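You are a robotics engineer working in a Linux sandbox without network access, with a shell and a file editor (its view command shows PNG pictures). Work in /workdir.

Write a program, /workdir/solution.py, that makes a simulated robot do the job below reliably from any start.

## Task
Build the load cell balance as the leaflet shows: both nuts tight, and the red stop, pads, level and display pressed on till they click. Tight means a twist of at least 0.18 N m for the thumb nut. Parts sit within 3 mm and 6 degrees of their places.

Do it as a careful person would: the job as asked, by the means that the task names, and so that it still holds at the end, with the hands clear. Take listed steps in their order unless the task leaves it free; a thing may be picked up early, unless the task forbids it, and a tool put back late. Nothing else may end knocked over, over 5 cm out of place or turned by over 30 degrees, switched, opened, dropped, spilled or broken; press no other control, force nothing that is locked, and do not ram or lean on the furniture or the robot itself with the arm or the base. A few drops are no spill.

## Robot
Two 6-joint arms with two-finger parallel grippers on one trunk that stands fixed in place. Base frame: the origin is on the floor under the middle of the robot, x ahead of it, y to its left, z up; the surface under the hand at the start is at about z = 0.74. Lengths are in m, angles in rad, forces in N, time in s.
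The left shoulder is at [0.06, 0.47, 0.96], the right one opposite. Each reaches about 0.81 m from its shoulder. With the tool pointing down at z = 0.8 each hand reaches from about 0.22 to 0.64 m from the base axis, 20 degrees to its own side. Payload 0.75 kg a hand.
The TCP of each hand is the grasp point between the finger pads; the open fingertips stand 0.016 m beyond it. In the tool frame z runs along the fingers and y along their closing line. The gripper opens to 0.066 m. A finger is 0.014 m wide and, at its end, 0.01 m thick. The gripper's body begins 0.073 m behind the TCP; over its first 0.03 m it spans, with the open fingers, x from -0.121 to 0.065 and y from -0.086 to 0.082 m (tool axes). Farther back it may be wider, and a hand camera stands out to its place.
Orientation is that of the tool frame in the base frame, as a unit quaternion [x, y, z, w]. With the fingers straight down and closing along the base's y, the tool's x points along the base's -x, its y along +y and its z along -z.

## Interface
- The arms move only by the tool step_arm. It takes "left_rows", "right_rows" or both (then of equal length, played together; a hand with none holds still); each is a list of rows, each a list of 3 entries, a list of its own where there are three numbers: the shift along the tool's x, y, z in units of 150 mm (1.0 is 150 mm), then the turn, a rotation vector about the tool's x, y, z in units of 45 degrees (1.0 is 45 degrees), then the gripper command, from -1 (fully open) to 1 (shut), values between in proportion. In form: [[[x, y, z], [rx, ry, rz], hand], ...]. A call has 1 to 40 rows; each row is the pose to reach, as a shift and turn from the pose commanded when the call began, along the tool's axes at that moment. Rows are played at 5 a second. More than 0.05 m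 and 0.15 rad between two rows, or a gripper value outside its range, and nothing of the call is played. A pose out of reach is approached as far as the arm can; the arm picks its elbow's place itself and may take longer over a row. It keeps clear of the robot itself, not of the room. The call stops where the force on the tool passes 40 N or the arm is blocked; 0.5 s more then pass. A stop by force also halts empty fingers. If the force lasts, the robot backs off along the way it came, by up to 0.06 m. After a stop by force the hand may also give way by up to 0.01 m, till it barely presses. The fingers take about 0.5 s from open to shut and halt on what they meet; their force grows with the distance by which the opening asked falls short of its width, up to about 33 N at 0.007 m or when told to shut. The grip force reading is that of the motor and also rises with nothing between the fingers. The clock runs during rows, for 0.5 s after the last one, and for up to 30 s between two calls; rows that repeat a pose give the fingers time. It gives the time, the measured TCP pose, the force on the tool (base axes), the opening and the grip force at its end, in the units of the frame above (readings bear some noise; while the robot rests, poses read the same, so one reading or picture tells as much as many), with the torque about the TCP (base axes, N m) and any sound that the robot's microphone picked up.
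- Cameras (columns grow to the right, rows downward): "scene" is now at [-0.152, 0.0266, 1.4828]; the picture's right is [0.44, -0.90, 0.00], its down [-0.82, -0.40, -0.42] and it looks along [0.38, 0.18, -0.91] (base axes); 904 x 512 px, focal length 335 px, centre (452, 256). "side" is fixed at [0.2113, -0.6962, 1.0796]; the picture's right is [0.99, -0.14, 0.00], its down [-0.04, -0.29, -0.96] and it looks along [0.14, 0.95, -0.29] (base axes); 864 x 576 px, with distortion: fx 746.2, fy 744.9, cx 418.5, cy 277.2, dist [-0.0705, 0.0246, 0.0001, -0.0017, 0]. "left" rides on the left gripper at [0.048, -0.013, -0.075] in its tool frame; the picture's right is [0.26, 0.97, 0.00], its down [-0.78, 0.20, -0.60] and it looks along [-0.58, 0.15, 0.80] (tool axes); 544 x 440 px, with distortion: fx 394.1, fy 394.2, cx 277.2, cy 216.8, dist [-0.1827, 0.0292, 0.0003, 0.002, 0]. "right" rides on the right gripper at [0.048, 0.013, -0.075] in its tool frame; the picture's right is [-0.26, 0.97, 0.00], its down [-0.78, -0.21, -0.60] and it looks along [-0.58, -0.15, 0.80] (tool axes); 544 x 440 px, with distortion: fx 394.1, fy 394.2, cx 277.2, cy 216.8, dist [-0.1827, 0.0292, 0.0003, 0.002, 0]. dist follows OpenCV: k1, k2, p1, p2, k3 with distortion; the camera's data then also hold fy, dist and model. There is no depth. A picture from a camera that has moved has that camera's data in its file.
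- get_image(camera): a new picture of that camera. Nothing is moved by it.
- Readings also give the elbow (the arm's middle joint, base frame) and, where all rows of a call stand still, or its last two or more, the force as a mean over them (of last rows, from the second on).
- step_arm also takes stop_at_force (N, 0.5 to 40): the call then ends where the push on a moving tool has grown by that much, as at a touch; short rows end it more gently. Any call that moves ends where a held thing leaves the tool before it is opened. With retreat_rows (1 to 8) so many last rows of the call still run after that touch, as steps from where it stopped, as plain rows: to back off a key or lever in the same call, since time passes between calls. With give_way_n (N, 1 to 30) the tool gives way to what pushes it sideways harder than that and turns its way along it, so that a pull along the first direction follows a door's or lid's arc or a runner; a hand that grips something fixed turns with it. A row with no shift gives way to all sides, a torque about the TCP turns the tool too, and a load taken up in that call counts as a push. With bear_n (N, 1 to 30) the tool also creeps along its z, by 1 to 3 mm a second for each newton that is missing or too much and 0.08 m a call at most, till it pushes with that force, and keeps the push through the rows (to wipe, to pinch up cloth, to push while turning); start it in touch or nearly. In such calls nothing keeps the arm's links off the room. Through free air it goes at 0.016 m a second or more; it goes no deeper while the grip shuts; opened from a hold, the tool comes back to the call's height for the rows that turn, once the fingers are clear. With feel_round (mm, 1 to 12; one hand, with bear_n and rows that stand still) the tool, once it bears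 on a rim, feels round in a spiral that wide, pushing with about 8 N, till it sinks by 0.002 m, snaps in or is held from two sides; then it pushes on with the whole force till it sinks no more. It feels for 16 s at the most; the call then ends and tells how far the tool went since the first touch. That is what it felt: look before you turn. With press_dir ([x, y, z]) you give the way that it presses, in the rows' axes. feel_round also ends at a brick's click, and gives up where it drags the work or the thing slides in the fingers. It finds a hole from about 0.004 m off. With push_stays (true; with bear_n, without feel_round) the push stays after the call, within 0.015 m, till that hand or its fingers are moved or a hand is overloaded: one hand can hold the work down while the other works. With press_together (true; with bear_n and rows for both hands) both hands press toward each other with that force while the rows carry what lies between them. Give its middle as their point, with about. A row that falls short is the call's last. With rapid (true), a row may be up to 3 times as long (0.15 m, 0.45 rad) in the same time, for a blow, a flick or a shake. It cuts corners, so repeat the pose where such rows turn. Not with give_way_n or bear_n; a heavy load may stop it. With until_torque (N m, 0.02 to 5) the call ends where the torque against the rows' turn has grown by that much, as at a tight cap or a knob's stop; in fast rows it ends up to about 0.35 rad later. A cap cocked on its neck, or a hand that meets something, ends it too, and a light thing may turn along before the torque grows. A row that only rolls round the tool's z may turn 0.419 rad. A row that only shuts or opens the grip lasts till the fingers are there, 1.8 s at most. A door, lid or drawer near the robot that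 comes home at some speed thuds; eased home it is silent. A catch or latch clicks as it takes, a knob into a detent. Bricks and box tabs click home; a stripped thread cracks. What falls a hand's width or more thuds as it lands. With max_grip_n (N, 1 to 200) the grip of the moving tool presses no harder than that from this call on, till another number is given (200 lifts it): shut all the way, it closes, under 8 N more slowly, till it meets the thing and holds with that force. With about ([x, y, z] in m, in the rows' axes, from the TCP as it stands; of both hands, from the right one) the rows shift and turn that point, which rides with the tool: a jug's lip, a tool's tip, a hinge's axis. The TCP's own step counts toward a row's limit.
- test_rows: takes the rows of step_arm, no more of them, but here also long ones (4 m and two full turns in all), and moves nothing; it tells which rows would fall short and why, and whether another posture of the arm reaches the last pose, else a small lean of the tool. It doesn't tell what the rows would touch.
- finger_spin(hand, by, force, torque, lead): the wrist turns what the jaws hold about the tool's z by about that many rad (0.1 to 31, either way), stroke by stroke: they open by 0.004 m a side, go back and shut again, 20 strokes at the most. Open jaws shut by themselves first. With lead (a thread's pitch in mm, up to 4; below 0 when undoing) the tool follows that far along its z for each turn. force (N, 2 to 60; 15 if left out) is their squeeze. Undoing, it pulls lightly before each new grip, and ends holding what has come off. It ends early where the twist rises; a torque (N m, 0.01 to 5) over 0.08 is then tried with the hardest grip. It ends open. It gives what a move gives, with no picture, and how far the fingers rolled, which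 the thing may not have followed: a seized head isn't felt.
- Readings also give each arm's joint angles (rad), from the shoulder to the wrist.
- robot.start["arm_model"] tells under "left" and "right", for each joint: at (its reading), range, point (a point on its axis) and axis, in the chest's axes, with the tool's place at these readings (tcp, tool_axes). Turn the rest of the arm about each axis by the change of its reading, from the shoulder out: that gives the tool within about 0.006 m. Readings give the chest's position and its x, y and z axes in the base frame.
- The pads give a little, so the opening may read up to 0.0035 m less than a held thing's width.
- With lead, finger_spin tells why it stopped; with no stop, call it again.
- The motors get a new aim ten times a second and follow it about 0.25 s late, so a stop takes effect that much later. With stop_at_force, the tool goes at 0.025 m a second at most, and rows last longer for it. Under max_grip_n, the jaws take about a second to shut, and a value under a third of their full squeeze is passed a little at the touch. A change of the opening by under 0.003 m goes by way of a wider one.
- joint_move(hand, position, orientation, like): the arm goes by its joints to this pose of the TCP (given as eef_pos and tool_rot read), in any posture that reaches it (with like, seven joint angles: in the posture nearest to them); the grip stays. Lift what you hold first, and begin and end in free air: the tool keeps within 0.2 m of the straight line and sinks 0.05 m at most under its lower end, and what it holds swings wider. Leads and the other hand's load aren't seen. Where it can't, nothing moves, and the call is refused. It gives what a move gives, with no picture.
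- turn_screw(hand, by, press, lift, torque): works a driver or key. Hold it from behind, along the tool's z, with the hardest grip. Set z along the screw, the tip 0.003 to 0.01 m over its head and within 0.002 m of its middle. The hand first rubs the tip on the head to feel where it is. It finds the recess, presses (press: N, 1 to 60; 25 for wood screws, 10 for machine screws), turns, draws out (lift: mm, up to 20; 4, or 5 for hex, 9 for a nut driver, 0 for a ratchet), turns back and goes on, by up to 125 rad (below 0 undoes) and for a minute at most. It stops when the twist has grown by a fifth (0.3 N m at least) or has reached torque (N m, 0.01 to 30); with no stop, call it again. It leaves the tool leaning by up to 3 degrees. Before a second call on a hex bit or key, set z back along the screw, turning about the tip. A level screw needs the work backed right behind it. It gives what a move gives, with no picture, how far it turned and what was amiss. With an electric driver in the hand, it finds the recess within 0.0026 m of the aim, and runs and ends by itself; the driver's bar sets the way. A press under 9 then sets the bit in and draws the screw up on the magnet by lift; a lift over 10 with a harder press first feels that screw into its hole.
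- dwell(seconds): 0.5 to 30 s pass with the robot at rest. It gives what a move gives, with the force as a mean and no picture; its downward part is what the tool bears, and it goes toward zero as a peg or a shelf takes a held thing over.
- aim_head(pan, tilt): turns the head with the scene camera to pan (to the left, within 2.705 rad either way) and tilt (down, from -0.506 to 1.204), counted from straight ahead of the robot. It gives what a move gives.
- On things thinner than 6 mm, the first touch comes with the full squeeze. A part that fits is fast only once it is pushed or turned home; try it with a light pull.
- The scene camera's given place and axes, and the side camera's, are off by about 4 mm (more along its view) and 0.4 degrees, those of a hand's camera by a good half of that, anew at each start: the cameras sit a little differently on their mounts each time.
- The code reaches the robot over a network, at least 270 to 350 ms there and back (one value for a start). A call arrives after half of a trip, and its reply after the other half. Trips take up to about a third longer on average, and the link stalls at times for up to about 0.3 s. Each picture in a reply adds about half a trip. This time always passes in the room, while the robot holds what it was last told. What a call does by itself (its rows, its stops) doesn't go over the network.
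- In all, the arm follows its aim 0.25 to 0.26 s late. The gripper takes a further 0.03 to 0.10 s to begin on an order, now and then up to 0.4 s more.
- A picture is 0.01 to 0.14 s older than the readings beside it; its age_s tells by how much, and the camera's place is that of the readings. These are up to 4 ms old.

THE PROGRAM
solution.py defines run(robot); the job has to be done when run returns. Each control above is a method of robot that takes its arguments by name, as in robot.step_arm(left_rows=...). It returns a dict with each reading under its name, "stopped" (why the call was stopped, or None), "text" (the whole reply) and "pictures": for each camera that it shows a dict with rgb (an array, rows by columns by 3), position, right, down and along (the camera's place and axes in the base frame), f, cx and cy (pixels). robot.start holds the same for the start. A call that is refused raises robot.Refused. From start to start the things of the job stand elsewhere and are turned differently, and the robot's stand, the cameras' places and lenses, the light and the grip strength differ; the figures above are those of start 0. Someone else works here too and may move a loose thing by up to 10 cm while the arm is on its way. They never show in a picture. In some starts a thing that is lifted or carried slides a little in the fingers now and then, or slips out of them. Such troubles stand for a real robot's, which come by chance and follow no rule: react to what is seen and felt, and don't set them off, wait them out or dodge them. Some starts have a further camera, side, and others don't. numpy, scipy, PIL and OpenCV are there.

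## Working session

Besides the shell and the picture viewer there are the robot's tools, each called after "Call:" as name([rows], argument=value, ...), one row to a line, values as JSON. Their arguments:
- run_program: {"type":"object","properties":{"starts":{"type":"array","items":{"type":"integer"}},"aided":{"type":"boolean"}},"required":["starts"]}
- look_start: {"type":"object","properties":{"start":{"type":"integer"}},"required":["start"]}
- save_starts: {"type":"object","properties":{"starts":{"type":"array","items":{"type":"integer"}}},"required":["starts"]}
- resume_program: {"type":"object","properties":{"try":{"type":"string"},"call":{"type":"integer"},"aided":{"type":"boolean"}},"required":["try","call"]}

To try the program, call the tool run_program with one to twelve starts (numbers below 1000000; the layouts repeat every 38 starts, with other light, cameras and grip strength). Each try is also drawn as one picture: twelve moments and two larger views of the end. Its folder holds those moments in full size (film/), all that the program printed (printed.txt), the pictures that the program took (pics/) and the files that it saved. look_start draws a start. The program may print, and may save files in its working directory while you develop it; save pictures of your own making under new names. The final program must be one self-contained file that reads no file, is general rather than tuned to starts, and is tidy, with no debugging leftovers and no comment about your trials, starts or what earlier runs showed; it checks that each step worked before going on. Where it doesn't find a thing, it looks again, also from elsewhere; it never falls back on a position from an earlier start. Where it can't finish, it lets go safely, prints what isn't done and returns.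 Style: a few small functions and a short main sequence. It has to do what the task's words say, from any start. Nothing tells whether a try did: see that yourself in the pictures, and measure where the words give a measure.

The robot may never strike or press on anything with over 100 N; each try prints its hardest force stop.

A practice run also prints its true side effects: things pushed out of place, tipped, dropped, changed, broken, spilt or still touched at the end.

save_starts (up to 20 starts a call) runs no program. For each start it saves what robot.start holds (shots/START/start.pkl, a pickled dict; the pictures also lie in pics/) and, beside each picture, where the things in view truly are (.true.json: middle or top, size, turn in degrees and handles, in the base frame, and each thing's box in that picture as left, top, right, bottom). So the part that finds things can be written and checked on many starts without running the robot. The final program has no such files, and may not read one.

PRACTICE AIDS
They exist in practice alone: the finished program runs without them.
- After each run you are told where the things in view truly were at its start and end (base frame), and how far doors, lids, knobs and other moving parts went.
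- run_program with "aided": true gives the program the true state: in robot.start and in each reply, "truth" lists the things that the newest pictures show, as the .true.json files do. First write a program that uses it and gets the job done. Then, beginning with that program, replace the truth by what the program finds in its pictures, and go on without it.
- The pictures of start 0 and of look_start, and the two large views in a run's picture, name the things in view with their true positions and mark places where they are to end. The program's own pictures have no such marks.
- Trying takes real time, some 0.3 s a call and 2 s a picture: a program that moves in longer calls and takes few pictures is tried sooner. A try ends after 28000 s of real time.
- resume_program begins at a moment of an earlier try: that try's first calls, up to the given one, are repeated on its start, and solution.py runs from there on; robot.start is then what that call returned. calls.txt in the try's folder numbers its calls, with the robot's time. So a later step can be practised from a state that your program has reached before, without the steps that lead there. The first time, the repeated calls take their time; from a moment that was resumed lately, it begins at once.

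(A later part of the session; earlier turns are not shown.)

Call:
run_program(starts=[0,1,27,3,30,46,48,51,52,59,64], aided=true)

```text
start 0: the program ran to its end; ended at 1617 s after 729 calls; force stops 1, the hardest at 58 N; side effects: none; picture: runs/025_start0/film.png
truly, at the start (base frame, m): blue spacer middle [0.371, 0.468, 0.746], turned -43.0 degrees; bar load cell middle [0.371, 0.355, 0.765], turned 5.0 degrees; blue spacer middle [0.506, 0.344, 0.746], turned -120.0 degrees; pan carrier middle [0.309, -0.108, 0.748], turned 179.0 degrees; round pan middle [0.525, -0.159, 0.753], turned -180.0 degrees; overload stop middle [0.266, 0.397, 0.746], turned -37.0 degrees; thumb nut middle [0.4, 0.29, 0.747], turned -66.0 degrees; thumb nut middle [0.503, 0.285, 0.747], turned 69.0 degrees; bubble level middle [0.547, 0.193, 0.748], turned -132.0 degrees; display module middle [0.497, 0.113, 0.751], turned 96.0 degrees; pan pad middle [0.253, 0.162, 0.749], turned -105.0 degrees; pan pad middle [0.33, 0.404, 0.749], turned 79.0 degrees; pan pad middle [0.481, -0.068, 0.749], turned -135.0 degrees; pan pad middle [0.52, -0.034, 0.749], turned 103.0 degrees; balance base middle [0.365, 0.13, 0.768], turned -90.0 degrees; yellow tipped slug middle [0.35, -0.31, 0.76], turned 0.0 degrees
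truly, at the end (base frame, m): blue spacer middle [0.386, 0.214, 0.76], turned -89.0 degrees; bar load cell middle [0.386, 0.16, 0.791], turned -90.0 degrees; blue spacer middle [0.387, 0.107, 0.794], turned 91.0 degrees; pan carrier middle [0.387, 0.107, 0.808], turned -89.0 degrees; round pan middle [0.386, 0.105, 0.835], turned -113.0 degrees; overload stop middle [0.386, 0.108, 0.76], turned -66.0 degrees; thumb nut middle [0.387, 0.107, 0.816], turned -70.0 degrees; thumb nut middle [0.386, 0.214, 0.795], turned 58.0 degrees; bubble level middle [0.31, 0.035, 0.762], turned -27.0 degrees; display module middle [0.31, 0.2, 0.765], turned -90.0 degrees; pan pad middle [0.341, 0.106, 0.818], turned -134.0 degrees; pan pad middle [0.386, 0.153, 0.818], turned 34.0 degrees; pan pad middle [0.433, 0.107, 0.818], turned -104.0 degrees; pan pad middle [0.387, 0.061, 0.818], turned 118.0 degrees; check weight body middle [0.399, -0.459, 0.788], turned -81.0 degrees; blue weight case middle [0.3, 0.58, 0.748], turned -84.0 degrees
truly, parts that move: brown mailer right lid wing turns from 90 (shut) to 0 (open) degrees: 0 at the start, 0 to 0 on the way, 0 at the end
1309 display: the display does not go on
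1415 pan: the pan is not to be seen in the fingers
1511 pan: the pan is not to be seen on its seat
1528 pan: the pan is not where it seemed to be
1549 pan: the pan is not where it seemed to be
1566 pan: the pan is not where it seemed to be
1591 pan: the arm was stopped in row 6 (right hand): the force on the tool passed its limit at 58 N (the readings are from after the stop)
1608 pan: the pan is not where it seemed to be
1617 Not done: pan

start 1: the program ran to its end; ended at 1585 s after 719 calls; force stops 0; side effects: none; picture: runs/025_start1/film.png
truly, at the start (base frame, m): blue spacer middle [0.504, 0.374, 0.746], turned -100.0 degrees; bar load cell middle [0.331, 0.36, 0.765], turned 104.0 degrees; blue spacer middle [0.309, 0.223, 0.746], turned -128.0 degrees; pan carrier middle [0.34, -0.178, 0.748], turned 178.0 degrees; round pan middle [0.552, -0.241, 0.753], turned 161.0 degrees; overload stop middle [0.557, 0.239, 0.746], turned -142.0 degrees; thumb nut middle [0.466, 0.268, 0.747], turned -66.0 degrees; thumb nut middle [0.404, 0.36, 0.747], turned -106.0 degrees; bubble level middle [0.573, 0.156, 0.748], turned 43.0 degrees; display module middle [0.56, 0.044, 0.751], turned 33.0 degrees; pan pad middle [0.529, 0.144, 0.749], turned 57.0 degrees; pan pad middle [0.557, -0.116, 0.749], turned -34.0 degrees; pan pad middle [0.44, 0.221, 0.749], turned 174.0 degrees; pan pad middle [0.625, 0.182, 0.749], turned 94.0 degrees; balance base middle [0.415, 0.03, 0.768], turned -90.0 degrees; red weight tin middle [0.445, 0.485, 0.748], turned -102.0 degrees
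truly, at the end (base frame, m): blue spacer middle [0.438, 0.007, 0.794], turned 90.0 degrees; bar load cell middle [0.438, 0.059, 0.791], turned -90.0 degrees; blue spacer middle [0.438, 0.112, 0.76], turned -90.0 degrees; pan carrier middle [0.438, 0.007, 0.808], turned -90.0 degrees; round pan middle [0.438, 0.005, 0.835], turned -167.0 degrees; overload stop middle [0.438, 0.006, 0.76], turned -142.0 degrees; thumb nut middle [0.438, 0.006, 0.816], turned -115.0 degrees; thumb nut middle [0.437, 0.112, 0.795], turned -167.0 degrees; bubble level middle [0.361, -0.066, 0.762], turned 43.0 degrees; display module middle [0.361, 0.099, 0.765], turned -90.0 degrees; pan pad middle [0.392, 0.006, 0.818], turned 44.0 degrees; pan pad middle [0.438, -0.039, 0.818], turned -2.0 degrees; pan pad middle [0.437, 0.053, 0.818], turned 146.0 degrees; pan pad middle [0.484, 0.007, 0.818], turned 80.0 degrees; green tipped slug middle [0.355, -0.41, 0.76], turned 0.0 degrees; blue weight case middle [0.35, 0.48, 0.748], turned -84.0 degrees
1421 pan: the pan is not to be seen on its seat
1440 pan: the pan is not where it seemed to be
1456 pan: the pan is not where it seemed to be
1483 pan: the pan is not where it seemed to be
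1513 pan: the pan is not where it seemed to be
1543 pan: the pan is not where it seemed to be
1573 pan: the pan is not where it seemed to be
1585 Not done: pan

start 27: the program ran to its end; ended at 1402 s after 615 calls; force stops 0; side effects: none; picture: runs/025_start27/film.png
truly, at the start (base frame, m): blue spacer middle [0.317, 0.355, 0.746], turned 127.0 degrees; bar load cell middle [0.379, 0.418, 0.765], turned -90.0 degrees; blue spacer middle [0.624, 0.432, 0.746], turned 82.0 degrees; pan carrier middle [0.395, -0.12, 0.748], turned 82.0 degrees; round pan middle [0.552, -0.081, 0.753], turned 173.0 degrees; overload stop middle [0.524, 0.189, 0.746], turned -47.0 degrees; thumb nut middle [0.308, 0.423, 0.747], turned -102.0 degrees; thumb nut middle [0.562, 0.332, 0.747], turned -170.0 degrees; bubble level middle [0.528, 0.281, 0.748], turned -88.0 degrees; display module middle [0.596, 0.182, 0.751], turned 7.0 degrees; pan pad middle [0.5, 0.02, 0.749], turned 94.0 degrees; pan pad middle [0.48, 0.527, 0.749], turned -114.0 degrees; pan pad middle [0.507, 0.383, 0.749], turned -1.0 degrees; pan pad middle [0.399, -0.007, 0.749], turned 29.0 degrees; balance base middle [0.415, 0.18, 0.768], turned -90.0 degrees; blue weight case middle [0.35, 0.63, 0.748], turned -84.0 degrees
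truly, at the end (base frame, m): blue spacer middle [0.438, 0.263, 0.76], turned 90.0 degrees; bar load cell middle [0.437, 0.21, 0.791], turned -90.0 degrees; blue spacer middle [0.437, 0.156, 0.794], turned -90.0 degrees; pan carrier middle [0.438, 0.156, 0.808], turned 90.0 degrees; round pan middle [0.441, 0.158, 0.837], turned -140.0 degrees; overload stop middle [0.437, 0.157, 0.76], turned -92.0 degrees; thumb nut middle [0.437, 0.263, 0.795], turned -141.0 degrees; thumb nut middle [0.437, 0.157, 0.816], turned 179.0 degrees; bubble level middle [0.36, 0.085, 0.762], turned -118.0 degrees; display module middle [0.361, 0.25, 0.765], turned -90.0 degrees; pan pad middle [0.484, 0.156, 0.818], turned 110.0 degrees; pan pad middle [0.392, 0.157, 0.818], turned -158.0 degrees; pan pad middle [0.438, 0.202, 0.818], turned -47.0 degrees; pan pad middle [0.438, 0.11, 0.818], turned 44.0 degrees; check weight body middle [0.435, -0.41, 0.788], turned -90.0 degrees; blue weight case middle [0.35, 0.63, 0.748], turned -84.0 degrees
1402 The balance is built.

start 3: the program ran to its end; ended at 2408 s after 1007 calls; force stops 0; side effects: none; picture: runs/025_start3/film.png
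truly, at the start (base frame, m): blue spacer middle [0.572, 0.261, 0.746], turned -127.0 degrees; bar load cell middle [0.345, 0.293, 0.765], turned 71.0 degrees; blue spacer middle [0.546, 0.341, 0.746], turned 5.0 degrees; pan carrier middle [0.368, -0.276, 0.748], turned -89.0 degrees; round pan middle [0.527, -0.268, 0.753], turned -73.0 degrees; overload stop middle [0.599, 0.188, 0.746], turned 29.0 degrees; thumb nut middle [0.469, 0.168, 0.747], turned 60.0 degrees; thumb nut middle [0.358, 0.171, 0.747], turned 127.0 degrees; bubble level middle [0.606, 0.116, 0.748], turned -148.0 degrees; display module middle [0.571, -0.051, 0.751], turned 122.0 degrees; pan pad middle [0.476, 0.238, 0.749], turned 12.0 degrees; pan pad middle [0.489, 0.348, 0.749], turned 70.0 degrees; pan pad middle [0.522, 0.171, 0.749], turned -38.0 degrees; pan pad middle [0.297, 0.02, 0.749], turned 72.0 degrees; balance base middle [0.415, -0.02, 0.768], turned -90.0 degrees; blue weight case middle [0.35, 0.43, 0.748], turned -84.0 degrees
truly, at the end (base frame, m): blue spacer middle [0.437, 0.063, 0.76], turned 90.0 degrees; bar load cell middle [0.438, 0.01, 0.791], turned -89.0 degrees; blue spacer middle [0.439, -0.043, 0.794], turned 90.0 degrees; pan carrier middle [0.439, -0.043, 0.808], turned -90.0 degrees; round pan middle [0.435, -0.052, 0.837], turned -58.0 degrees; overload stop middle [0.437, -0.043, 0.76], turned 59.0 degrees; thumb nut middle [0.439, -0.043, 0.816], turned 50.0 degrees; thumb nut middle [0.437, 0.063, 0.795], turned 101.0 degrees; bubble level middle [0.36, -0.115, 0.762], turned -86.0 degrees; display module middle [0.361, 0.05, 0.765], turned -90.0 degrees; pan pad middle [0.439, 0.003, 0.818], turned -4.0 degrees; pan pad middle [0.485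, -0.042, 0.818], turned 26.0 degrees; pan pad middle [0.439, -0.089, 0.818], turned -10.0 degrees; pan pad middle [0.393, -0.043, 0.818], turned 87.0 degrees; green tipped slug middle [0.355, -0.46, 0.76], turned 0.0 degrees; yellow tipped slug middle [0.4, -0.46, 0.76], turned 0.0 degrees
702 second spacer: the second spacer does not go on
2218 pan: the pan is not to be seen on its seat
2236 pan: the pan is not where it seemed to be
2253 pan: the pan is not where it seemed to be
2279 pan: the pan is not where it seemed to be
2309 pan: the pan is not where it seemed to be
2352 pan: the pan is not where it seemed to be
2398 pan: the pan is not where it seemed to be
2408 Not done: pan

start 30: the program ran to its end; ended at 1463 s after 689 calls; force stops 0; side effects: none; picture: runs/025_start30/film.png
truly, at the start (base frame, m): blue spacer middle [0.444, 0.458, 0.746], turned -131.0 degrees; bar load cell middle [0.359, 0.358, 0.765], turned 67.0 degrees; blue spacer middle [0.581, 0.419, 0.746], turned 0.0 degrees; pan carrier middle [0.435, -0.224, 0.748], turned 55.0 degrees; round pan middle [0.6, -0.161, 0.753], turned -178.0 degrees; overload stop middle [0.602, 0.084, 0.746], turned 78.0 degrees; thumb nut middle [0.452, 0.344, 0.747], turned 149.0 degrees; thumb nut middle [0.617, 0.254, 0.747], turned 175.0 degrees; bubble level middle [0.668, 0.4, 0.748], turned 32.0 degrees; display module middle [0.53, 0.301, 0.751], turned -11.0 degrees; pan pad middle [0.43, 0.397, 0.749], turned 139.0 degrees; pan pad middle [0.655, 0.174, 0.749], turned -18.0 degrees; pan pad middle [0.592, 0.303, 0.749], turned -19.0 degrees; pan pad middle [0.595, 0.347, 0.749], turned 26.0 degrees; balance base middle [0.465, 0.08, 0.768], turned -90.0 degrees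; blue weight case middle [0.4, 0.53, 0.748], turned -84.0 degrees
truly, at the end (base frame, m): blue spacer middle [0.484, 0.058, 0.794], turned 90.0 degrees; bar load cell middle [0.485, 0.111, 0.791], turned -90.0 degrees; blue spacer middle [0.485, 0.163, 0.76], turned -89.0 degrees; pan carrier middle [0.485, 0.058, 0.808], turned 90.0 degrees; round pan middle [0.486, 0.058, 0.835], turned -135.0 degrees; overload stop middle [0.486, 0.058, 0.76], turned 63.0 degrees; thumb nut middle [0.485, 0.164, 0.795], turned 110.0 degrees; thumb nut middle [0.485, 0.058, 0.816], turned 53.0 degrees; bubble level middle [0.41, -0.015, 0.762], turned -29.0 degrees; display module middle [0.409, 0.15, 0.765], turned -89.0 degrees; pan pad middle [0.485, 0.104, 0.818], turned 88.0 degrees; pan pad middle [0.531, 0.058, 0.818], turned -34.0 degrees; pan pad middle [0.485, 0.012, 0.818], turned -53.0 degrees; pan pad middle [0.439, 0.058, 0.818], turned 55.0 degrees; check weight body middle [0.485, -0.51, 0.788], turned -90.0 degrees; blue weight case middle [0.4, 0.53, 0.748], turned -84.0 degrees
1326 pan: the pan is not to be seen on its seat
1345 pan: the pan is not where it seemed to be
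1362 pan: the pan is not where it seemed to be
1379 pan: the pan is not where it seemed to be
1407 pan: the pan is not where it seemed to be
1424 pan: the pan is not where it seemed to be
1454 pan: the pan is not where it seemed to be
1463 Not done: pan

start 46: the program ran to its end; ended at 1855 s after 804 calls; force stops 3, the hardest at 40 N; side effects: none; picture: runs/025_start46/film.png
truly, at the start (base frame, m): blue spacer middle [0.398, 0.402, 0.746], turned -83.0 degrees; bar load cell middle [0.285, 0.336, 0.765], turned -86.0 degrees; blue spacer middle [0.243, 0.076, 0.746], turned -99.0 degrees; pan carrier middle [0.304, -0.19, 0.748], turned 22.0 degrees; round pan middle [0.477, -0.187, 0.753], turned 20.0 degrees; overload stop middle [0.353, 0.35, 0.746], turned 40.0 degrees; thumb nut middle [0.472, 0.403, 0.747], turned -129.0 degrees; thumb nut middle [0.503, -0.035, 0.747], turned -97.0 degrees; bubble level middle [0.501, 0.112, 0.748], turned 83.0 degrees; display module middle [0.473, 0.292, 0.751], turned 176.0 degrees; pan pad middle [0.528, 0.052, 0.749], turned 48.0 degrees; pan pad middle [0.489, 0.023, 0.749], turned -121.0 degrees; pan pad middle [0.595, 0.051, 0.749], turned 24.0 degrees; pan pad middle [0.381, 0.286, 0.749], turned -16.0 degrees; balance base middle [0.365, 0.08, 0.768], turned -90.0 degrees; red weight tin middle [0.395, 0.535, 0.748], turned -102.0 degrees
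truly, at the end (base frame, m): blue spacer middle [0.387, 0.162, 0.76], turned -90.0 degrees; bar load cell middle [0.388, 0.11, 0.791], turned -90.0 degrees; blue spacer middle [0.388, 0.057, 0.794], turned -90.0 degrees; pan carrier middle [0.388, 0.057, 0.808], turned 90.0 degrees; round pan middle [0.389, 0.065, 0.837], turned 56.0 degrees; overload stop middle [0.387, 0.057, 0.76], turned -36.0 degrees; thumb nut middle [0.387, 0.163, 0.795], turned 168.0 degrees; thumb nut middle [0.388, 0.057, 0.816], turned -177.0 degrees; bubble level middle [0.311, -0.015, 0.762], turned 95.0 degrees; display module middle [0.311, 0.15, 0.765], turned -89.0 degrees; pan pad middle [0.342, 0.057, 0.818], turned 64.0 degrees; pan pad middle [0.388, 0.011, 0.818], turned -131.0 degrees; pan pad middle [0.434, 0.057, 0.818], turned 24.0 degrees; pan pad middle [0.388, 0.103, 0.818], turned -49.0 degrees; check weight body middle [0.385, -0.51, 0.788], turned -90.0 degrees; yellow tipped slug middle [0.35, -0.36, 0.76], turned 0.0 degrees
98 red stop: the red stop is not where it seemed to be
1205 pad 3: the pad 3 does not go on
1541 level: the level does not go on
1725 pan: the pan is not to be seen on its seat
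1743 pan: the pan is not where it seemed to be
1760 pan: the pan is not where it seemed to be
1777 pan: the pan is not where it seemed to be
1796 pan: the pan is not where it seemed to be
1815 pan: the pan is not where it seemed to be
1846 pan: the pan is not where it seemed to be
1855 Not done: pan

start 48: the program ran to its end; ended at 1494 s after 654 calls; force stops 0; side effects: none; picture: runs/025_start48/film.png
truly, at the start (base frame, m): blue spacer middle [0.498, 0.142, 0.746], turned -89.0 degrees; bar load cell middle [0.287, 0.21, 0.765], turned -106.0 degrees; blue spacer middle [0.429, 0.184, 0.746], turned 174.0 degrees; pan carrier middle [0.292, -0.321, 0.748], turned 25.0 degrees; round pan middle [0.455, -0.34, 0.753], turned 81.0 degrees; overload stop middle [0.557, -0.004, 0.746], turned 142.0 degrees; thumb nut middle [0.612, 0.282, 0.747], turned 98.0 degrees; thumb nut middle [0.576, 0.14, 0.747], turned -61.0 degrees; bubble level middle [0.418, 0.124, 0.748], turned 62.0 degrees; display module middle [0.559, -0.126, 0.751], turned -105.0 degrees; pan pad middle [0.546, 0.23, 0.749], turned -44.0 degrees; pan pad middle [0.379, 0.245, 0.749], turned 102.0 degrees; pan pad middle [0.563, 0.326, 0.749], turned 133.0 degrees; pan pad middle [0.486, -0.041, 0.749], turned 61.0 degrees; white load cell carton middle [0.485, 0.378, 0.748], turned -94.0 degrees; red weight tin middle [0.395, 0.385, 0.748], turned -102.0 degrees
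truly, at the end (base frame, m): blue spacer middle [0.384, -0.091, 0.794], turned -88.0 degrees; bar load cell middle [0.382, -0.038, 0.791], turned -88.0 degrees; blue spacer middle [0.38, 0.015, 0.76], turned 92.0 degrees; pan carrier middle [0.383, -0.091, 0.808], turned 92.0 degrees; round pan middle [0.384, -0.091, 0.835], turned 78.0 degrees; overload stop middle [0.383, -0.091, 0.76], turned 133.0 degrees; thumb nut middle [0.38, 0.015, 0.795], turned -42.0 degrees; thumb nut middle [0.384, -0.091, 0.816], turned -77.0 degrees; bubble level middle [0.309, -0.165, 0.762], turned 108.0 degrees; display module middle [0.304, 0.0, 0.765], turned -88.0 degrees; pan pad middle [0.337, -0.093, 0.818], turned -58.0 degrees; pan pad middle [0.429, -0.09, 0.818], turned 115.0 degrees; pan pad middle [0.382, -0.045, 0.818], turned 88.0 degrees; pan pad middle [0.385, -0.137, 0.818], turned 92.0 degrees; yellow tipped slug middle [0.35, -0.51, 0.76], turned 0.0 degrees; green tipped slug middle [0.305, -0.51, 0.76], turned 0.0 degrees
truly, parts that move: brown mailer right inner wall turns from 90 (shut) to 0 (open) degrees: 0 at the start, 0 to 0 on the way, 0 at the end; brown mailer right wall top turns from 90 (shut) to 0 (open) degrees: 0 at the start, 0 to 0 on the way, 0 at the end
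94 red stop: the red stop is not where it seemed to be
1494 The balance is built.

start 51: the program ran to its end; ended at 1530 s after 688 calls; force stops 3, the hardest at 40 N; side effects: none; picture: runs/025_start51/film.png
truly, at the start (base frame, m): blue spacer middle [0.43, 0.493, 0.746], turned 166.0 degrees; bar load cell middle [0.352, 0.399, 0.765], turned 85.0 degrees; blue spacer middle [0.559, 0.306, 0.746], turned 106.0 degrees; pan carrier middle [0.351, -0.174, 0.748], turned 149.0 degrees; round pan middle [0.544, -0.093, 0.753], turned 19.0 degrees; overload stop middle [0.529, 0.073, 0.746], turned -57.0 degrees; thumb nut middle [0.573, 0.412, 0.747], turned 84.0 degrees; thumb nut middle [0.514, 0.433, 0.747], turned -115.0 degrees; bubble level middle [0.518, 0.366, 0.748], turned -167.0 degrees; display module middle [0.443, 0.34, 0.751], turned -108.0 degrees; pan pad middle [0.608, 0.136, 0.749], turned -133.0 degrees; pan pad middle [0.572, 0.122, 0.749], turned -47.0 degrees; pan pad middle [0.547, 0.233, 0.749], turned -89.0 degrees; pan pad middle [0.302, 0.249, 0.749], turned -70.0 degrees; check weight body middle [0.435, -0.46, 0.788], turned -90.0 degrees; yellow tipped slug middle [0.4, -0.31, 0.76], turned 0.0 degrees
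truly, at the end (base frame, m): blue spacer middle [0.437, 0.213, 0.76], turned 90.0 degrees; bar load cell middle [0.437, 0.159, 0.791], turned -90.0 degrees; blue spacer middle [0.437, 0.106, 0.794], turned 90.0 degrees; pan carrier middle [0.437, 0.106, 0.808], turned 90.0 degrees; round pan middle [0.438, 0.104, 0.835], turned 80.0 degrees; overload stop middle [0.437, 0.107, 0.76], turned -72.0 degrees; thumb nut middle [0.437, 0.106, 0.816], turned 9.0 degrees; thumb nut middle [0.436, 0.213, 0.795], turned -177.0 degrees; bubble level middle [0.36, 0.035, 0.762], turned 148.0 degrees; display module middle [0.36, 0.2, 0.765], turned -90.0 degrees; pan pad middle [0.483, 0.106, 0.818], turned -165.0 degrees; pan pad middle [0.438, 0.06, 0.818], turned -31.0 degrees; pan pad middle [0.437, 0.152, 0.818], turned -103.0 degrees; pan pad middle [0.391, 0.106, 0.818], turned -85.0 degrees; check weight body middle [0.465, -0.458, 0.788], turned -74.0 degrees; blue weight case middle [0.35, 0.58, 0.748], turned -84.0 degrees
1408 pan: the pan is not to be seen on its seat
1447 pan: the arm was stopped in row 7 (right hand): the force on the tool passed its limit at 40 N (the readings are from after the stop)
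1455 pan: no pan is to be seen within reach
1479 pan: the arm was stopped in row 6 (right hand): the force on the tool passed its limit at 40 N (the readings are from after the stop)
1488 pan: no pan is to be seen within reach
1520 pan: the arm was stopped in row 7 (right hand): the force on the tool passed its limit at 40 N (the readings are from after the stop)
1528 pan: no pan is to be seen within reach
1528 Not done: pan

start 52: the program ran to its end; ended at 1590 s after 694 calls; force stops 0; side effects: none; picture: runs/025_start52/film.png
truly, at the start (base frame, m): blue spacer middle [0.552, 0.23, 0.746], turned -12.0 degrees; bar load cell middle [0.336, 0.262, 0.765], turned -96.0 degrees; blue spacer middle [0.431, 0.251, 0.746], turned -20.0 degrees; pan carrier middle [0.283, -0.237, 0.748], turned -14.0 degrees; round pan middle [0.46, -0.225, 0.753], turned 30.0 degrees; overload stop middle [0.432, 0.181, 0.746], turned 111.0 degrees; thumb nut middle [0.598, 0.129, 0.747], turned -36.0 degrees; thumb nut middle [0.418, 0.41, 0.747], turned -103.0 degrees; bubble level middle [0.499, 0.068, 0.748], turned -98.0 degrees; display module middle [0.536, -0.09, 0.751], turned -178.0 degrees; pan pad middle [0.588, 0.086, 0.749], turned -78.0 degrees; pan pad middle [0.583, -0.007, 0.749], turned -171.0 degrees; pan pad middle [0.275, 0.195, 0.749], turned -62.0 degrees; pan pad middle [0.526, 0.175, 0.749], turned 153.0 degrees; balance base middle [0.365, 0.03, 0.768], turned -90.0 degrees; yellow tipped slug middle [0.35, -0.41, 0.76], turned 0.0 degrees
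truly, at the end (base frame, m): blue spacer middle [0.384, 0.008, 0.794], turned -90.0 degrees; bar load cell middle [0.384, 0.061, 0.791], turned -89.0 degrees; blue spacer middle [0.383, 0.114, 0.76], turned -88.0 degrees; pan carrier middle [0.384, 0.009, 0.808], turned 91.0 degrees; round pan middle [0.383, 0.009, 0.835], turned 28.0 degrees; overload stop middle [0.385, 0.008, 0.76], turned 153.0 degrees; thumb nut middle [0.384, 0.008, 0.816], turned -101.0 degrees; thumb nut middle [0.383, 0.114, 0.795], turned 172.0 degrees; bubble level middle [0.309, -0.065, 0.762], turned -98.0 degrees; display module middle [0.307, 0.1, 0.765], turned -89.0 degrees; pan pad middle [0.384, 0.055, 0.818], turned -108.0 degrees; pan pad middle [0.338, 0.008, 0.818], turned -178.0 degrees; pan pad middle [0.43, 0.009, 0.818], turned -47.0 degrees; pan pad middle [0.385, -0.037, 0.818], turned 123.0 degrees; check weight body middle [0.385, -0.56, 0.788], turned -90.0 degrees; yellow tipped slug middle [0.35, -0.41, 0.76], turned 0.0 degrees
1590 The balance is built.

start 59: the program ran to its end; ended at 2140 s after 949 calls; force stops 0; side effects: none; picture: runs/025_start59/film.png
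truly, at the start (base frame, m): blue spacer middle [0.435, 0.249, 0.746], turned 22.0 degrees; bar load cell middle [0.466, 0.343, 0.765], turned 12.0 degrees; blue spacer middle [0.595, 0.234, 0.746], turned -142.0 degrees; pan carrier middle [0.412, -0.304, 0.748], turned 105.0 degrees; round pan middle [0.572, -0.333, 0.753], turned -79.0 degrees; overload stop middle [0.682, 0.167, 0.746], turned 79.0 degrees; thumb nut middle [0.511, 0.241, 0.747], turned 6.0 degrees; thumb nut middle [0.484, 0.157, 0.747], turned -52.0 degrees; bubble level middle [0.546, 0.144, 0.748], turned 126.0 degrees; display module middle [0.63, -0.14, 0.751], turned -6.0 degrees; pan pad middle [0.416, 0.137, 0.749], turned 5.0 degrees; pan pad middle [0.344, 0.072, 0.749], turned -104.0 degrees; pan pad middle [0.438, 0.178, 0.749], turned -135.0 degrees; pan pad middle [0.473, -0.21, 0.749], turned 95.0 degrees; balance base middle [0.465, -0.02, 0.768], turned -90.0 degrees; blue weight case middle [0.4, 0.43, 0.748], turned -84.0 degrees
truly, at the end (base frame, m): blue spacer middle [0.488, 0.061, 0.76], turned -90.0 degrees; bar load cell middle [0.488, 0.008, 0.791], turned -90.0 degrees; blue spacer middle [0.487, -0.046, 0.794], turned -89.0 degrees; pan carrier middle [0.487, -0.046, 0.808], turned 91.0 degrees; round pan middle [0.487, -0.049, 0.837], turned -51.0 degrees; overload stop middle [0.486, -0.045, 0.76], turned 35.0 degrees; thumb nut middle [0.488, 0.061, 0.795], turned -36.0 degrees; thumb nut middle [0.487, -0.045, 0.816], turned -65.0 degrees; bubble level middle [0.408, -0.116, 0.762], turned 157.0 degrees; display module middle [0.412, 0.049, 0.765], turned -91.0 degrees; pan pad middle [0.533, -0.045, 0.818], turned 62.0 degrees; pan pad middle [0.488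, -0.092, 0.818], turned -85.0 degrees; pan pad middle [0.486, 0.0, 0.818], turned -162.0 degrees; pan pad middle [0.441, -0.047, 0.818], turned 97.0 degrees; green tipped slug middle [0.405, -0.46, 0.76], turned 0.0 degrees; blue weight case middle [0.4, 0.43, 0.748], turned -84.0 degrees
1987 pan: the pan is not to be seen on its seat
2005 pan: the pan is not where it seemed to be
2022 pan: the pan is not where it seemed to be
2051 pan: the pan is not where it seemed to be
2070 pan: the pan is not where it seemed to be
2100 pan: the pan is not where it seemed to be
2130 pan: the pan is not where it seemed to be
2140 Not done: pan

start 64: the program ran to its end; ended at 2239 s after 1032 calls; force stops 0; side effects: none; picture: runs/025_start64/film.png
truly, at the start (base frame, m): blue spacer middle [0.583, 0.195, 0.746], turned -151.0 degrees; bar load cell middle [0.457, 0.202, 0.765], turned -10.0 degrees; blue spacer middle [0.648, 0.354, 0.746], turned 142.0 degrees; pan carrier middle [0.401, -0.29, 0.748], turned 43.0 degrees; round pan middle [0.568, -0.293, 0.753], turned -95.0 degrees; overload stop middle [0.492, 0.368, 0.746], turned 21.0 degrees; thumb nut middle [0.651, 0.267, 0.747], turned -149.0 degrees; thumb nut middle [0.667, -0.125, 0.747], turned 174.0 degrees; bubble level middle [0.39, 0.264, 0.748], turned -113.0 degrees; display module middle [0.553, -0.157, 0.751], turned -18.0 degrees; pan pad middle [0.672, 0.172, 0.749], turned -59.0 degrees; pan pad middle [0.537, 0.304, 0.749], turned -36.0 degrees; pan pad middle [0.58, 0.131, 0.749], turned -88.0 degrees; pan pad middle [0.349, -0.065, 0.749], turned -103.0 degrees; balance base middle [0.465, 0.03, 0.768], turned -90.0 degrees; green tipped slug middle [0.405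, -0.41, 0.76], turned 0.0 degrees
truly, at the end (base frame, m): blue spacer middle [0.49, 0.008, 0.794], turned 93.0 degrees; bar load cell middle [0.488, 0.061, 0.791], turned -89.0 degrees; blue spacer middle [0.487, 0.114, 0.76], turned 91.0 degrees; pan carrier middle [0.49, 0.008, 0.808], turned 91.0 degrees; round pan middle [0.489, 0.0, 0.837], turned -51.0 degrees; overload stop middle [0.489, 0.008, 0.76], turned -23.0 degrees; thumb nut middle [0.486, 0.114, 0.795], turned 156.0 degrees; thumb nut middle [0.49, 0.008, 0.816], turned -177.0 degrees; bubble level middle [0.413, -0.065, 0.762], turned -158.0 degrees; display module middle [0.411, 0.1, 0.765], turned -89.0 degrees; pan pad middle [0.536, 0.009, 0.818], turned -77.0 degrees; pan pad middle [0.489, 0.054, 0.818], turned -79.0 degrees; pan pad middle [0.491, -0.038, 0.818], turned -105.0 degrees; pan pad middle [0.444, 0.006, 0.818], turned -74.0 degrees; green tipped slug middle [0.405, -0.41, 0.76], turned 0.0 degrees; blue weight case middle [0.4, 0.48, 0.748], turned -84.0 degrees
766 second nut: the arm was stopped in row 8 (right hand): the held thing left the tool
886 second nut: the fingers missed the second nut
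947 second nut: the fingers missed the second nut
1234 second nut: the arm was stopped in row 2 (right hand): the held thing left the tool
1960 display: the display does not go on
2101 pan: the pan is not to be seen on its seat
2121 pan: the pan is not where it seemed to be
2138 pan: the pan is not where it seemed to be
2155 pan: the pan is not where it seemed to be
2185 pan: the pan is not where it seemed to be
2208 pan: no pan is to be seen within reach
2231 pan: no pan is to be seen within reach
2239 Not done: pan
```

```bash
cd /workdir; ls; wc -l src/*.py; cat src/a_geom.py src/b_vision.py
```

```text
dev
pics
runs
shots
solution.py
src
start0
stats.py
   68 src/a_geom.py
  133 src/b_vision.py
  190 src/c_parts.py
  208 src/d_arm.py
  157 src/e_plan.py
   74 src/f_move.py
  165 src/g_survey.py
  276 src/h_hand.py
  106 src/i_job.py
 1377 total
"""Builds the load cell balance.  Lengths are in mm; a pose is a 4 x 4 matrix."""
import itertools
import re
from collections import Counter
from dataclasses import dataclass, replace
from functools import cached_property, lru_cache

import cv2
import numpy as np
from numpy.linalg import inv, norm
from scipy.spatial.transform import Rotation

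TABLE = 740.0


class Trouble(Exception):
    """A step did not work."""


class Blocked(Trouble):
    """A move was stopped by what the hand met."""


# ---------------------------------------------------------------- poses

def frame(rotation, place):
    pose = np.eye(4)
    pose[:3, :3], pose[:3, 3] = rotation, place
    return pose


def at(x=0, y=0, z=0):
    return frame(np.eye(3), (x, y, z))


def nudge(shift_and_turn):
    v = np.asarray(shift_and_turn, float)
    return frame(cv2.Rodrigues(v[3:])[0], v[:3])


def twist(pose):
    return np.concatenate([pose[:3, 3], Rotation.from_matrix(pose[:3, :3]).as_rotvec()])


def rx(angle):
    return nudge([0, 0, 0, angle, 0, 0])


def ry(angle):
    return nudge([0, 0, 0, 0, angle, 0])


def rz(angle):
    return nudge([0, 0, 0, 0, 0, angle])


def apply(pose, points):
    return np.asarray(points, float) @ pose[:3, :3].T + pose[:3, 3]


def yaw_of(pose):
    return np.arctan2(pose[1, 0], pose[0, 0])


def between(a, b, share):
    """The pose a share of the way along the straight line from a to b."""
    return a @ nudge(share * twist(inv(a) @ b))


# ---------------------------------------------------------------- fitting outlines to pictures

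def sample(image, uv):
    uv = np.asarray(uv, np.float32)
    return cv2.remap(image, uv[..., 0], uv[..., 1], cv2.INTER_LINEAR)


class View:
    """A picture with its camera; `free` marks the pixels that nothing known stands before."""

    def __init__(self, picture):
        self.image = cv2.GaussianBlur(picture["rgb"].astype(np.float32), (0, 0), 0.7)
        self.focal = np.array([picture["f"], picture.get("fy", picture["f"])])
        self.centre = np.array([picture["cx"], picture["cy"]])
        self.dist = np.array(picture.get("dist", np.zeros(5)), float)
        axes = Rotation.from_matrix(np.c_[picture["right"], picture["down"], picture["along"]])
        self.pose = frame(axes.as_matrix(), 1000 * np.array(picture["position"]))
        self.free = np.pad(np.ones(np.array(self.image.shape[:2]) - 6, np.float32), 3)

    def pixels(self, seen):
        """Where points given in the camera's frame show in the picture."""
        x, y = np.moveaxis(seen[..., :2] / np.maximum(seen[..., 2:], 1), -1, 0)
        k1, k2, p1, p2, k3 = self.dist
        r = np.minimum(x * x + y * y, 2)
        gain = 1 + r * (k1 + r * (k2 + r * k3))
        bent = [x * gain + 2 * p1 * x * y + p2 * (r + 2 * x * x), y * gain + 2 * p2 * x * y + p1 * (r + 2 * y * y)]
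        return np.stack(bent, -1) * self.focal + self.centre

    def project(self, points):
        return self.pixels(apply(inv(self.pose), points))

    def hide(self, points, rim=3):
        """Marks what the convex body with these corners covers."""
        points = np.asarray(points)
        uv = self.project((points[:, None] + points[None]).reshape(-1, 3) / 2)
        hull = cv2.convexHull(np.clip(uv, -3000, 3000).round().astype(np.int32))
        cv2.fillConvexPoly(self.free, hull, 0)
        cv2.polylines(self.free, [hull], True, 0, 2 * rim + 1)

    def outline(self, shape, seen):
        """The shape's edge points, their pixels, outward normals and colours, and which show."""
        edges = shape(inv(seen)[:3, 3])
        points = apply(seen, edges[:, :3])
        uv = self.pixels(points)
        along, out = (self.pixels(points + 0.1 * edges[:, k:k + 3] @ seen[:3, :3].T) - uv for k in (3, 6))
        normal = along[:, ::-1] * (1, -1) / (norm(along, axis=1)[:, None] + 1e-9)
        normal *= np.where((normal * out).sum(1) < 0, -1, 1)[:, None]
        shows = (points[:, 2] > 20) & (sample(self.free, uv[None])[0] > 0.5)
        return edges[:, :3], uv, normal, edges[:, 9:], shows

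    def edge_offsets(self, uv, normal, colours, reach):
        """How far along each normal the nearest strong edge lies, and how much it counts."""
        steps = np.arange(-reach - 2, reach + 2.1, 0.5)
        line = uv[:, None] + steps[None, :, None] * normal[:, None]
        rgb = sample(self.image, line)
        value, light = (rgb * colours[:, None, :3]).sum(2), rgb.mean(2)
        drop = value[:, :-4] - value[:, 4:]
        drop = np.where(colours[:, 3:] > 0, abs(drop), drop)
        contrast = drop / ((light[:, :-4] + light[:, 4:]) / 2 + 25) * (sample(self.free, line)[:, 2:-2] > 0.5)
        before, here, after = drop[:, :-2], drop[:, 1:-1], drop[:, 2:]
        contrast = contrast[:, 1:-1] * ((here >= before) & (here > after))
        best = (np.minimum(contrast, 0.5) * np.exp(-0.5 * (steps[3:-3] / reach) ** 2)).argmax(1)
        offset = steps[3:-3] + 0.25 * (before - after) / np.minimum(before - 2 * here + after, -1e-6)
        each = np.arange(len(uv)), best
        return np.clip(offset[each], -reach - 2, reach + 2), np.clip((contrast[each] - 0.05) / 0.1, 0, 1)

    def refine(self, shape, seen, prior, trust, reaches):
        """Draws the shape onto the picture's edges, held near the prior pose by `trust`."""
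        for reach in reaches:
            points, uv, normal, colours, shows = self.outline(shape, seen)
            if shows.sum() < 8:
                return Fit(self.pose @ seen, 0, len(uv), np.zeros((6, 6)))
            points, uv, normal = points[shows], uv[shows], normal[shows]
            offset, strength = self.edge_offsets(uv, normal, colours[shows], reach)
            steps = np.diag([1e-2] * 3 + [1e-5] * 3)
            slopes = np.array([((self.pixels(apply(seen @ nudge(s), points)) - uv) * normal).sum(1) / s.sum()
                               for s in steps])
            for k in range(1, 6):
                miss = offset + ((uv - self.pixels(apply(seen, points))) * normal).sum(1)
                width = max(0.6, reach * 0.6 ** k)
                weighted = slopes * strength / (1 + (miss / width) ** 2) ** 2 / max(width, 1) ** 2
                pull = weighted @ miss - trust @ twist(inv(prior) @ seen)
                seen = seen @ nudge(np.linalg.solve(weighted @ slopes.T + trust, pull))
        hits = ((abs(miss) < 1.2) & (strength > 0.2)).sum()
        return Fit(self.pose @ seen, hits, len(miss) - hits, weighted @ slopes.T)

    def shifts(self, shape, seen, span, count=3):
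        """The shifts within `span` pixels that lay the shape's outline best on edges."""
        _, uv, normal, colours, _ = self.outline(shape, seen)
        soft, edge = cv2.GaussianBlur(np.log(self.image + 20), (0, 0), 2.5), 2 * span
        slope = np.dstack([cv2.Sobel(soft, -1, 1, 0), cv2.Sobel(soft, -1, 0, 1)]) / 8 * self.free[..., None]
        slope = np.pad(slope, ((edge, edge), (edge, edge), (0, 0)))
        near = ((uv > -span) & (uv < np.array(self.free.shape[::-1]) + span - 1)).all(1)
        score = np.zeros((2 * span // 3 + 1,) * 2, np.float32)
        for (u, v), n, c in zip(uv[near].round().astype(int) + span, normal[near], colours[near]):
            drop = slope[v:v + edge + 1:3, u:u + edge + 1:3] @ -np.outer(n, c[:3]).ravel()
            score += np.clip(abs(drop) / 2 if c[3] else drop, -0.02, 0.07)
        peaks = np.argwhere(score == cv2.dilate(score, np.ones((5, 5))))
        return sorted(3.0 * peaks[:, ::-1] - span, key=lambda s: -score[tuple(((s[::-1] + span) / 3).astype(int))])[:count]

    def fit(self, shape, pose, spread, span=0, turns=(0,), axes=None):
        """Finds the shape near a pose, known to within `spread` along and about its own or other axes."""
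        link = np.eye(4) if axes is None else inv(axes) @ pose
        change = np.array([twist(link @ nudge(step) @ inv(link)) * 1e4 for step in np.eye(6) / 1e4]) / spread
        prior, trust = inv(self.pose) @ pose, change @ change.T
        if not span:
            return self.refine(shape, prior, prior, trust, (6, 4, 3, 2))
        fits = []
        for seen in (prior @ rz(turn) for turn in turns):
            steps = np.diag([1] * 3 + [1e-3] * 3)
            slopes = np.array([(self.pixels((seen @ nudge(s))[:3, 3]) - self.pixels(seen[:3, 3])) / s.sum() for s in steps])
            gain = inv(trust) @ slopes @ inv(slopes.T @ inv(trust) @ slopes + np.eye(2))
            fits += [self.refine(shape, seen @ nudge(gain @ shift), prior, trust, (12, 8, 5, 3, 2))
                     for shift in self.shifts(shape, seen, span)]
        return max(fits, key=quality)


@dataclass
class Fit:
    pose: np.ndarray
    hits: int               # the outline's visible points that lie on an edge
    misses: int             # and those that do not
    sharpness: np.ndarray   # inverse covariance of the pose, by the picture alone

    @property
    def share(self):
        return self.hits / (self.hits + self.misses)


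def quality(fit):
    return fit.share * fit.hits
```

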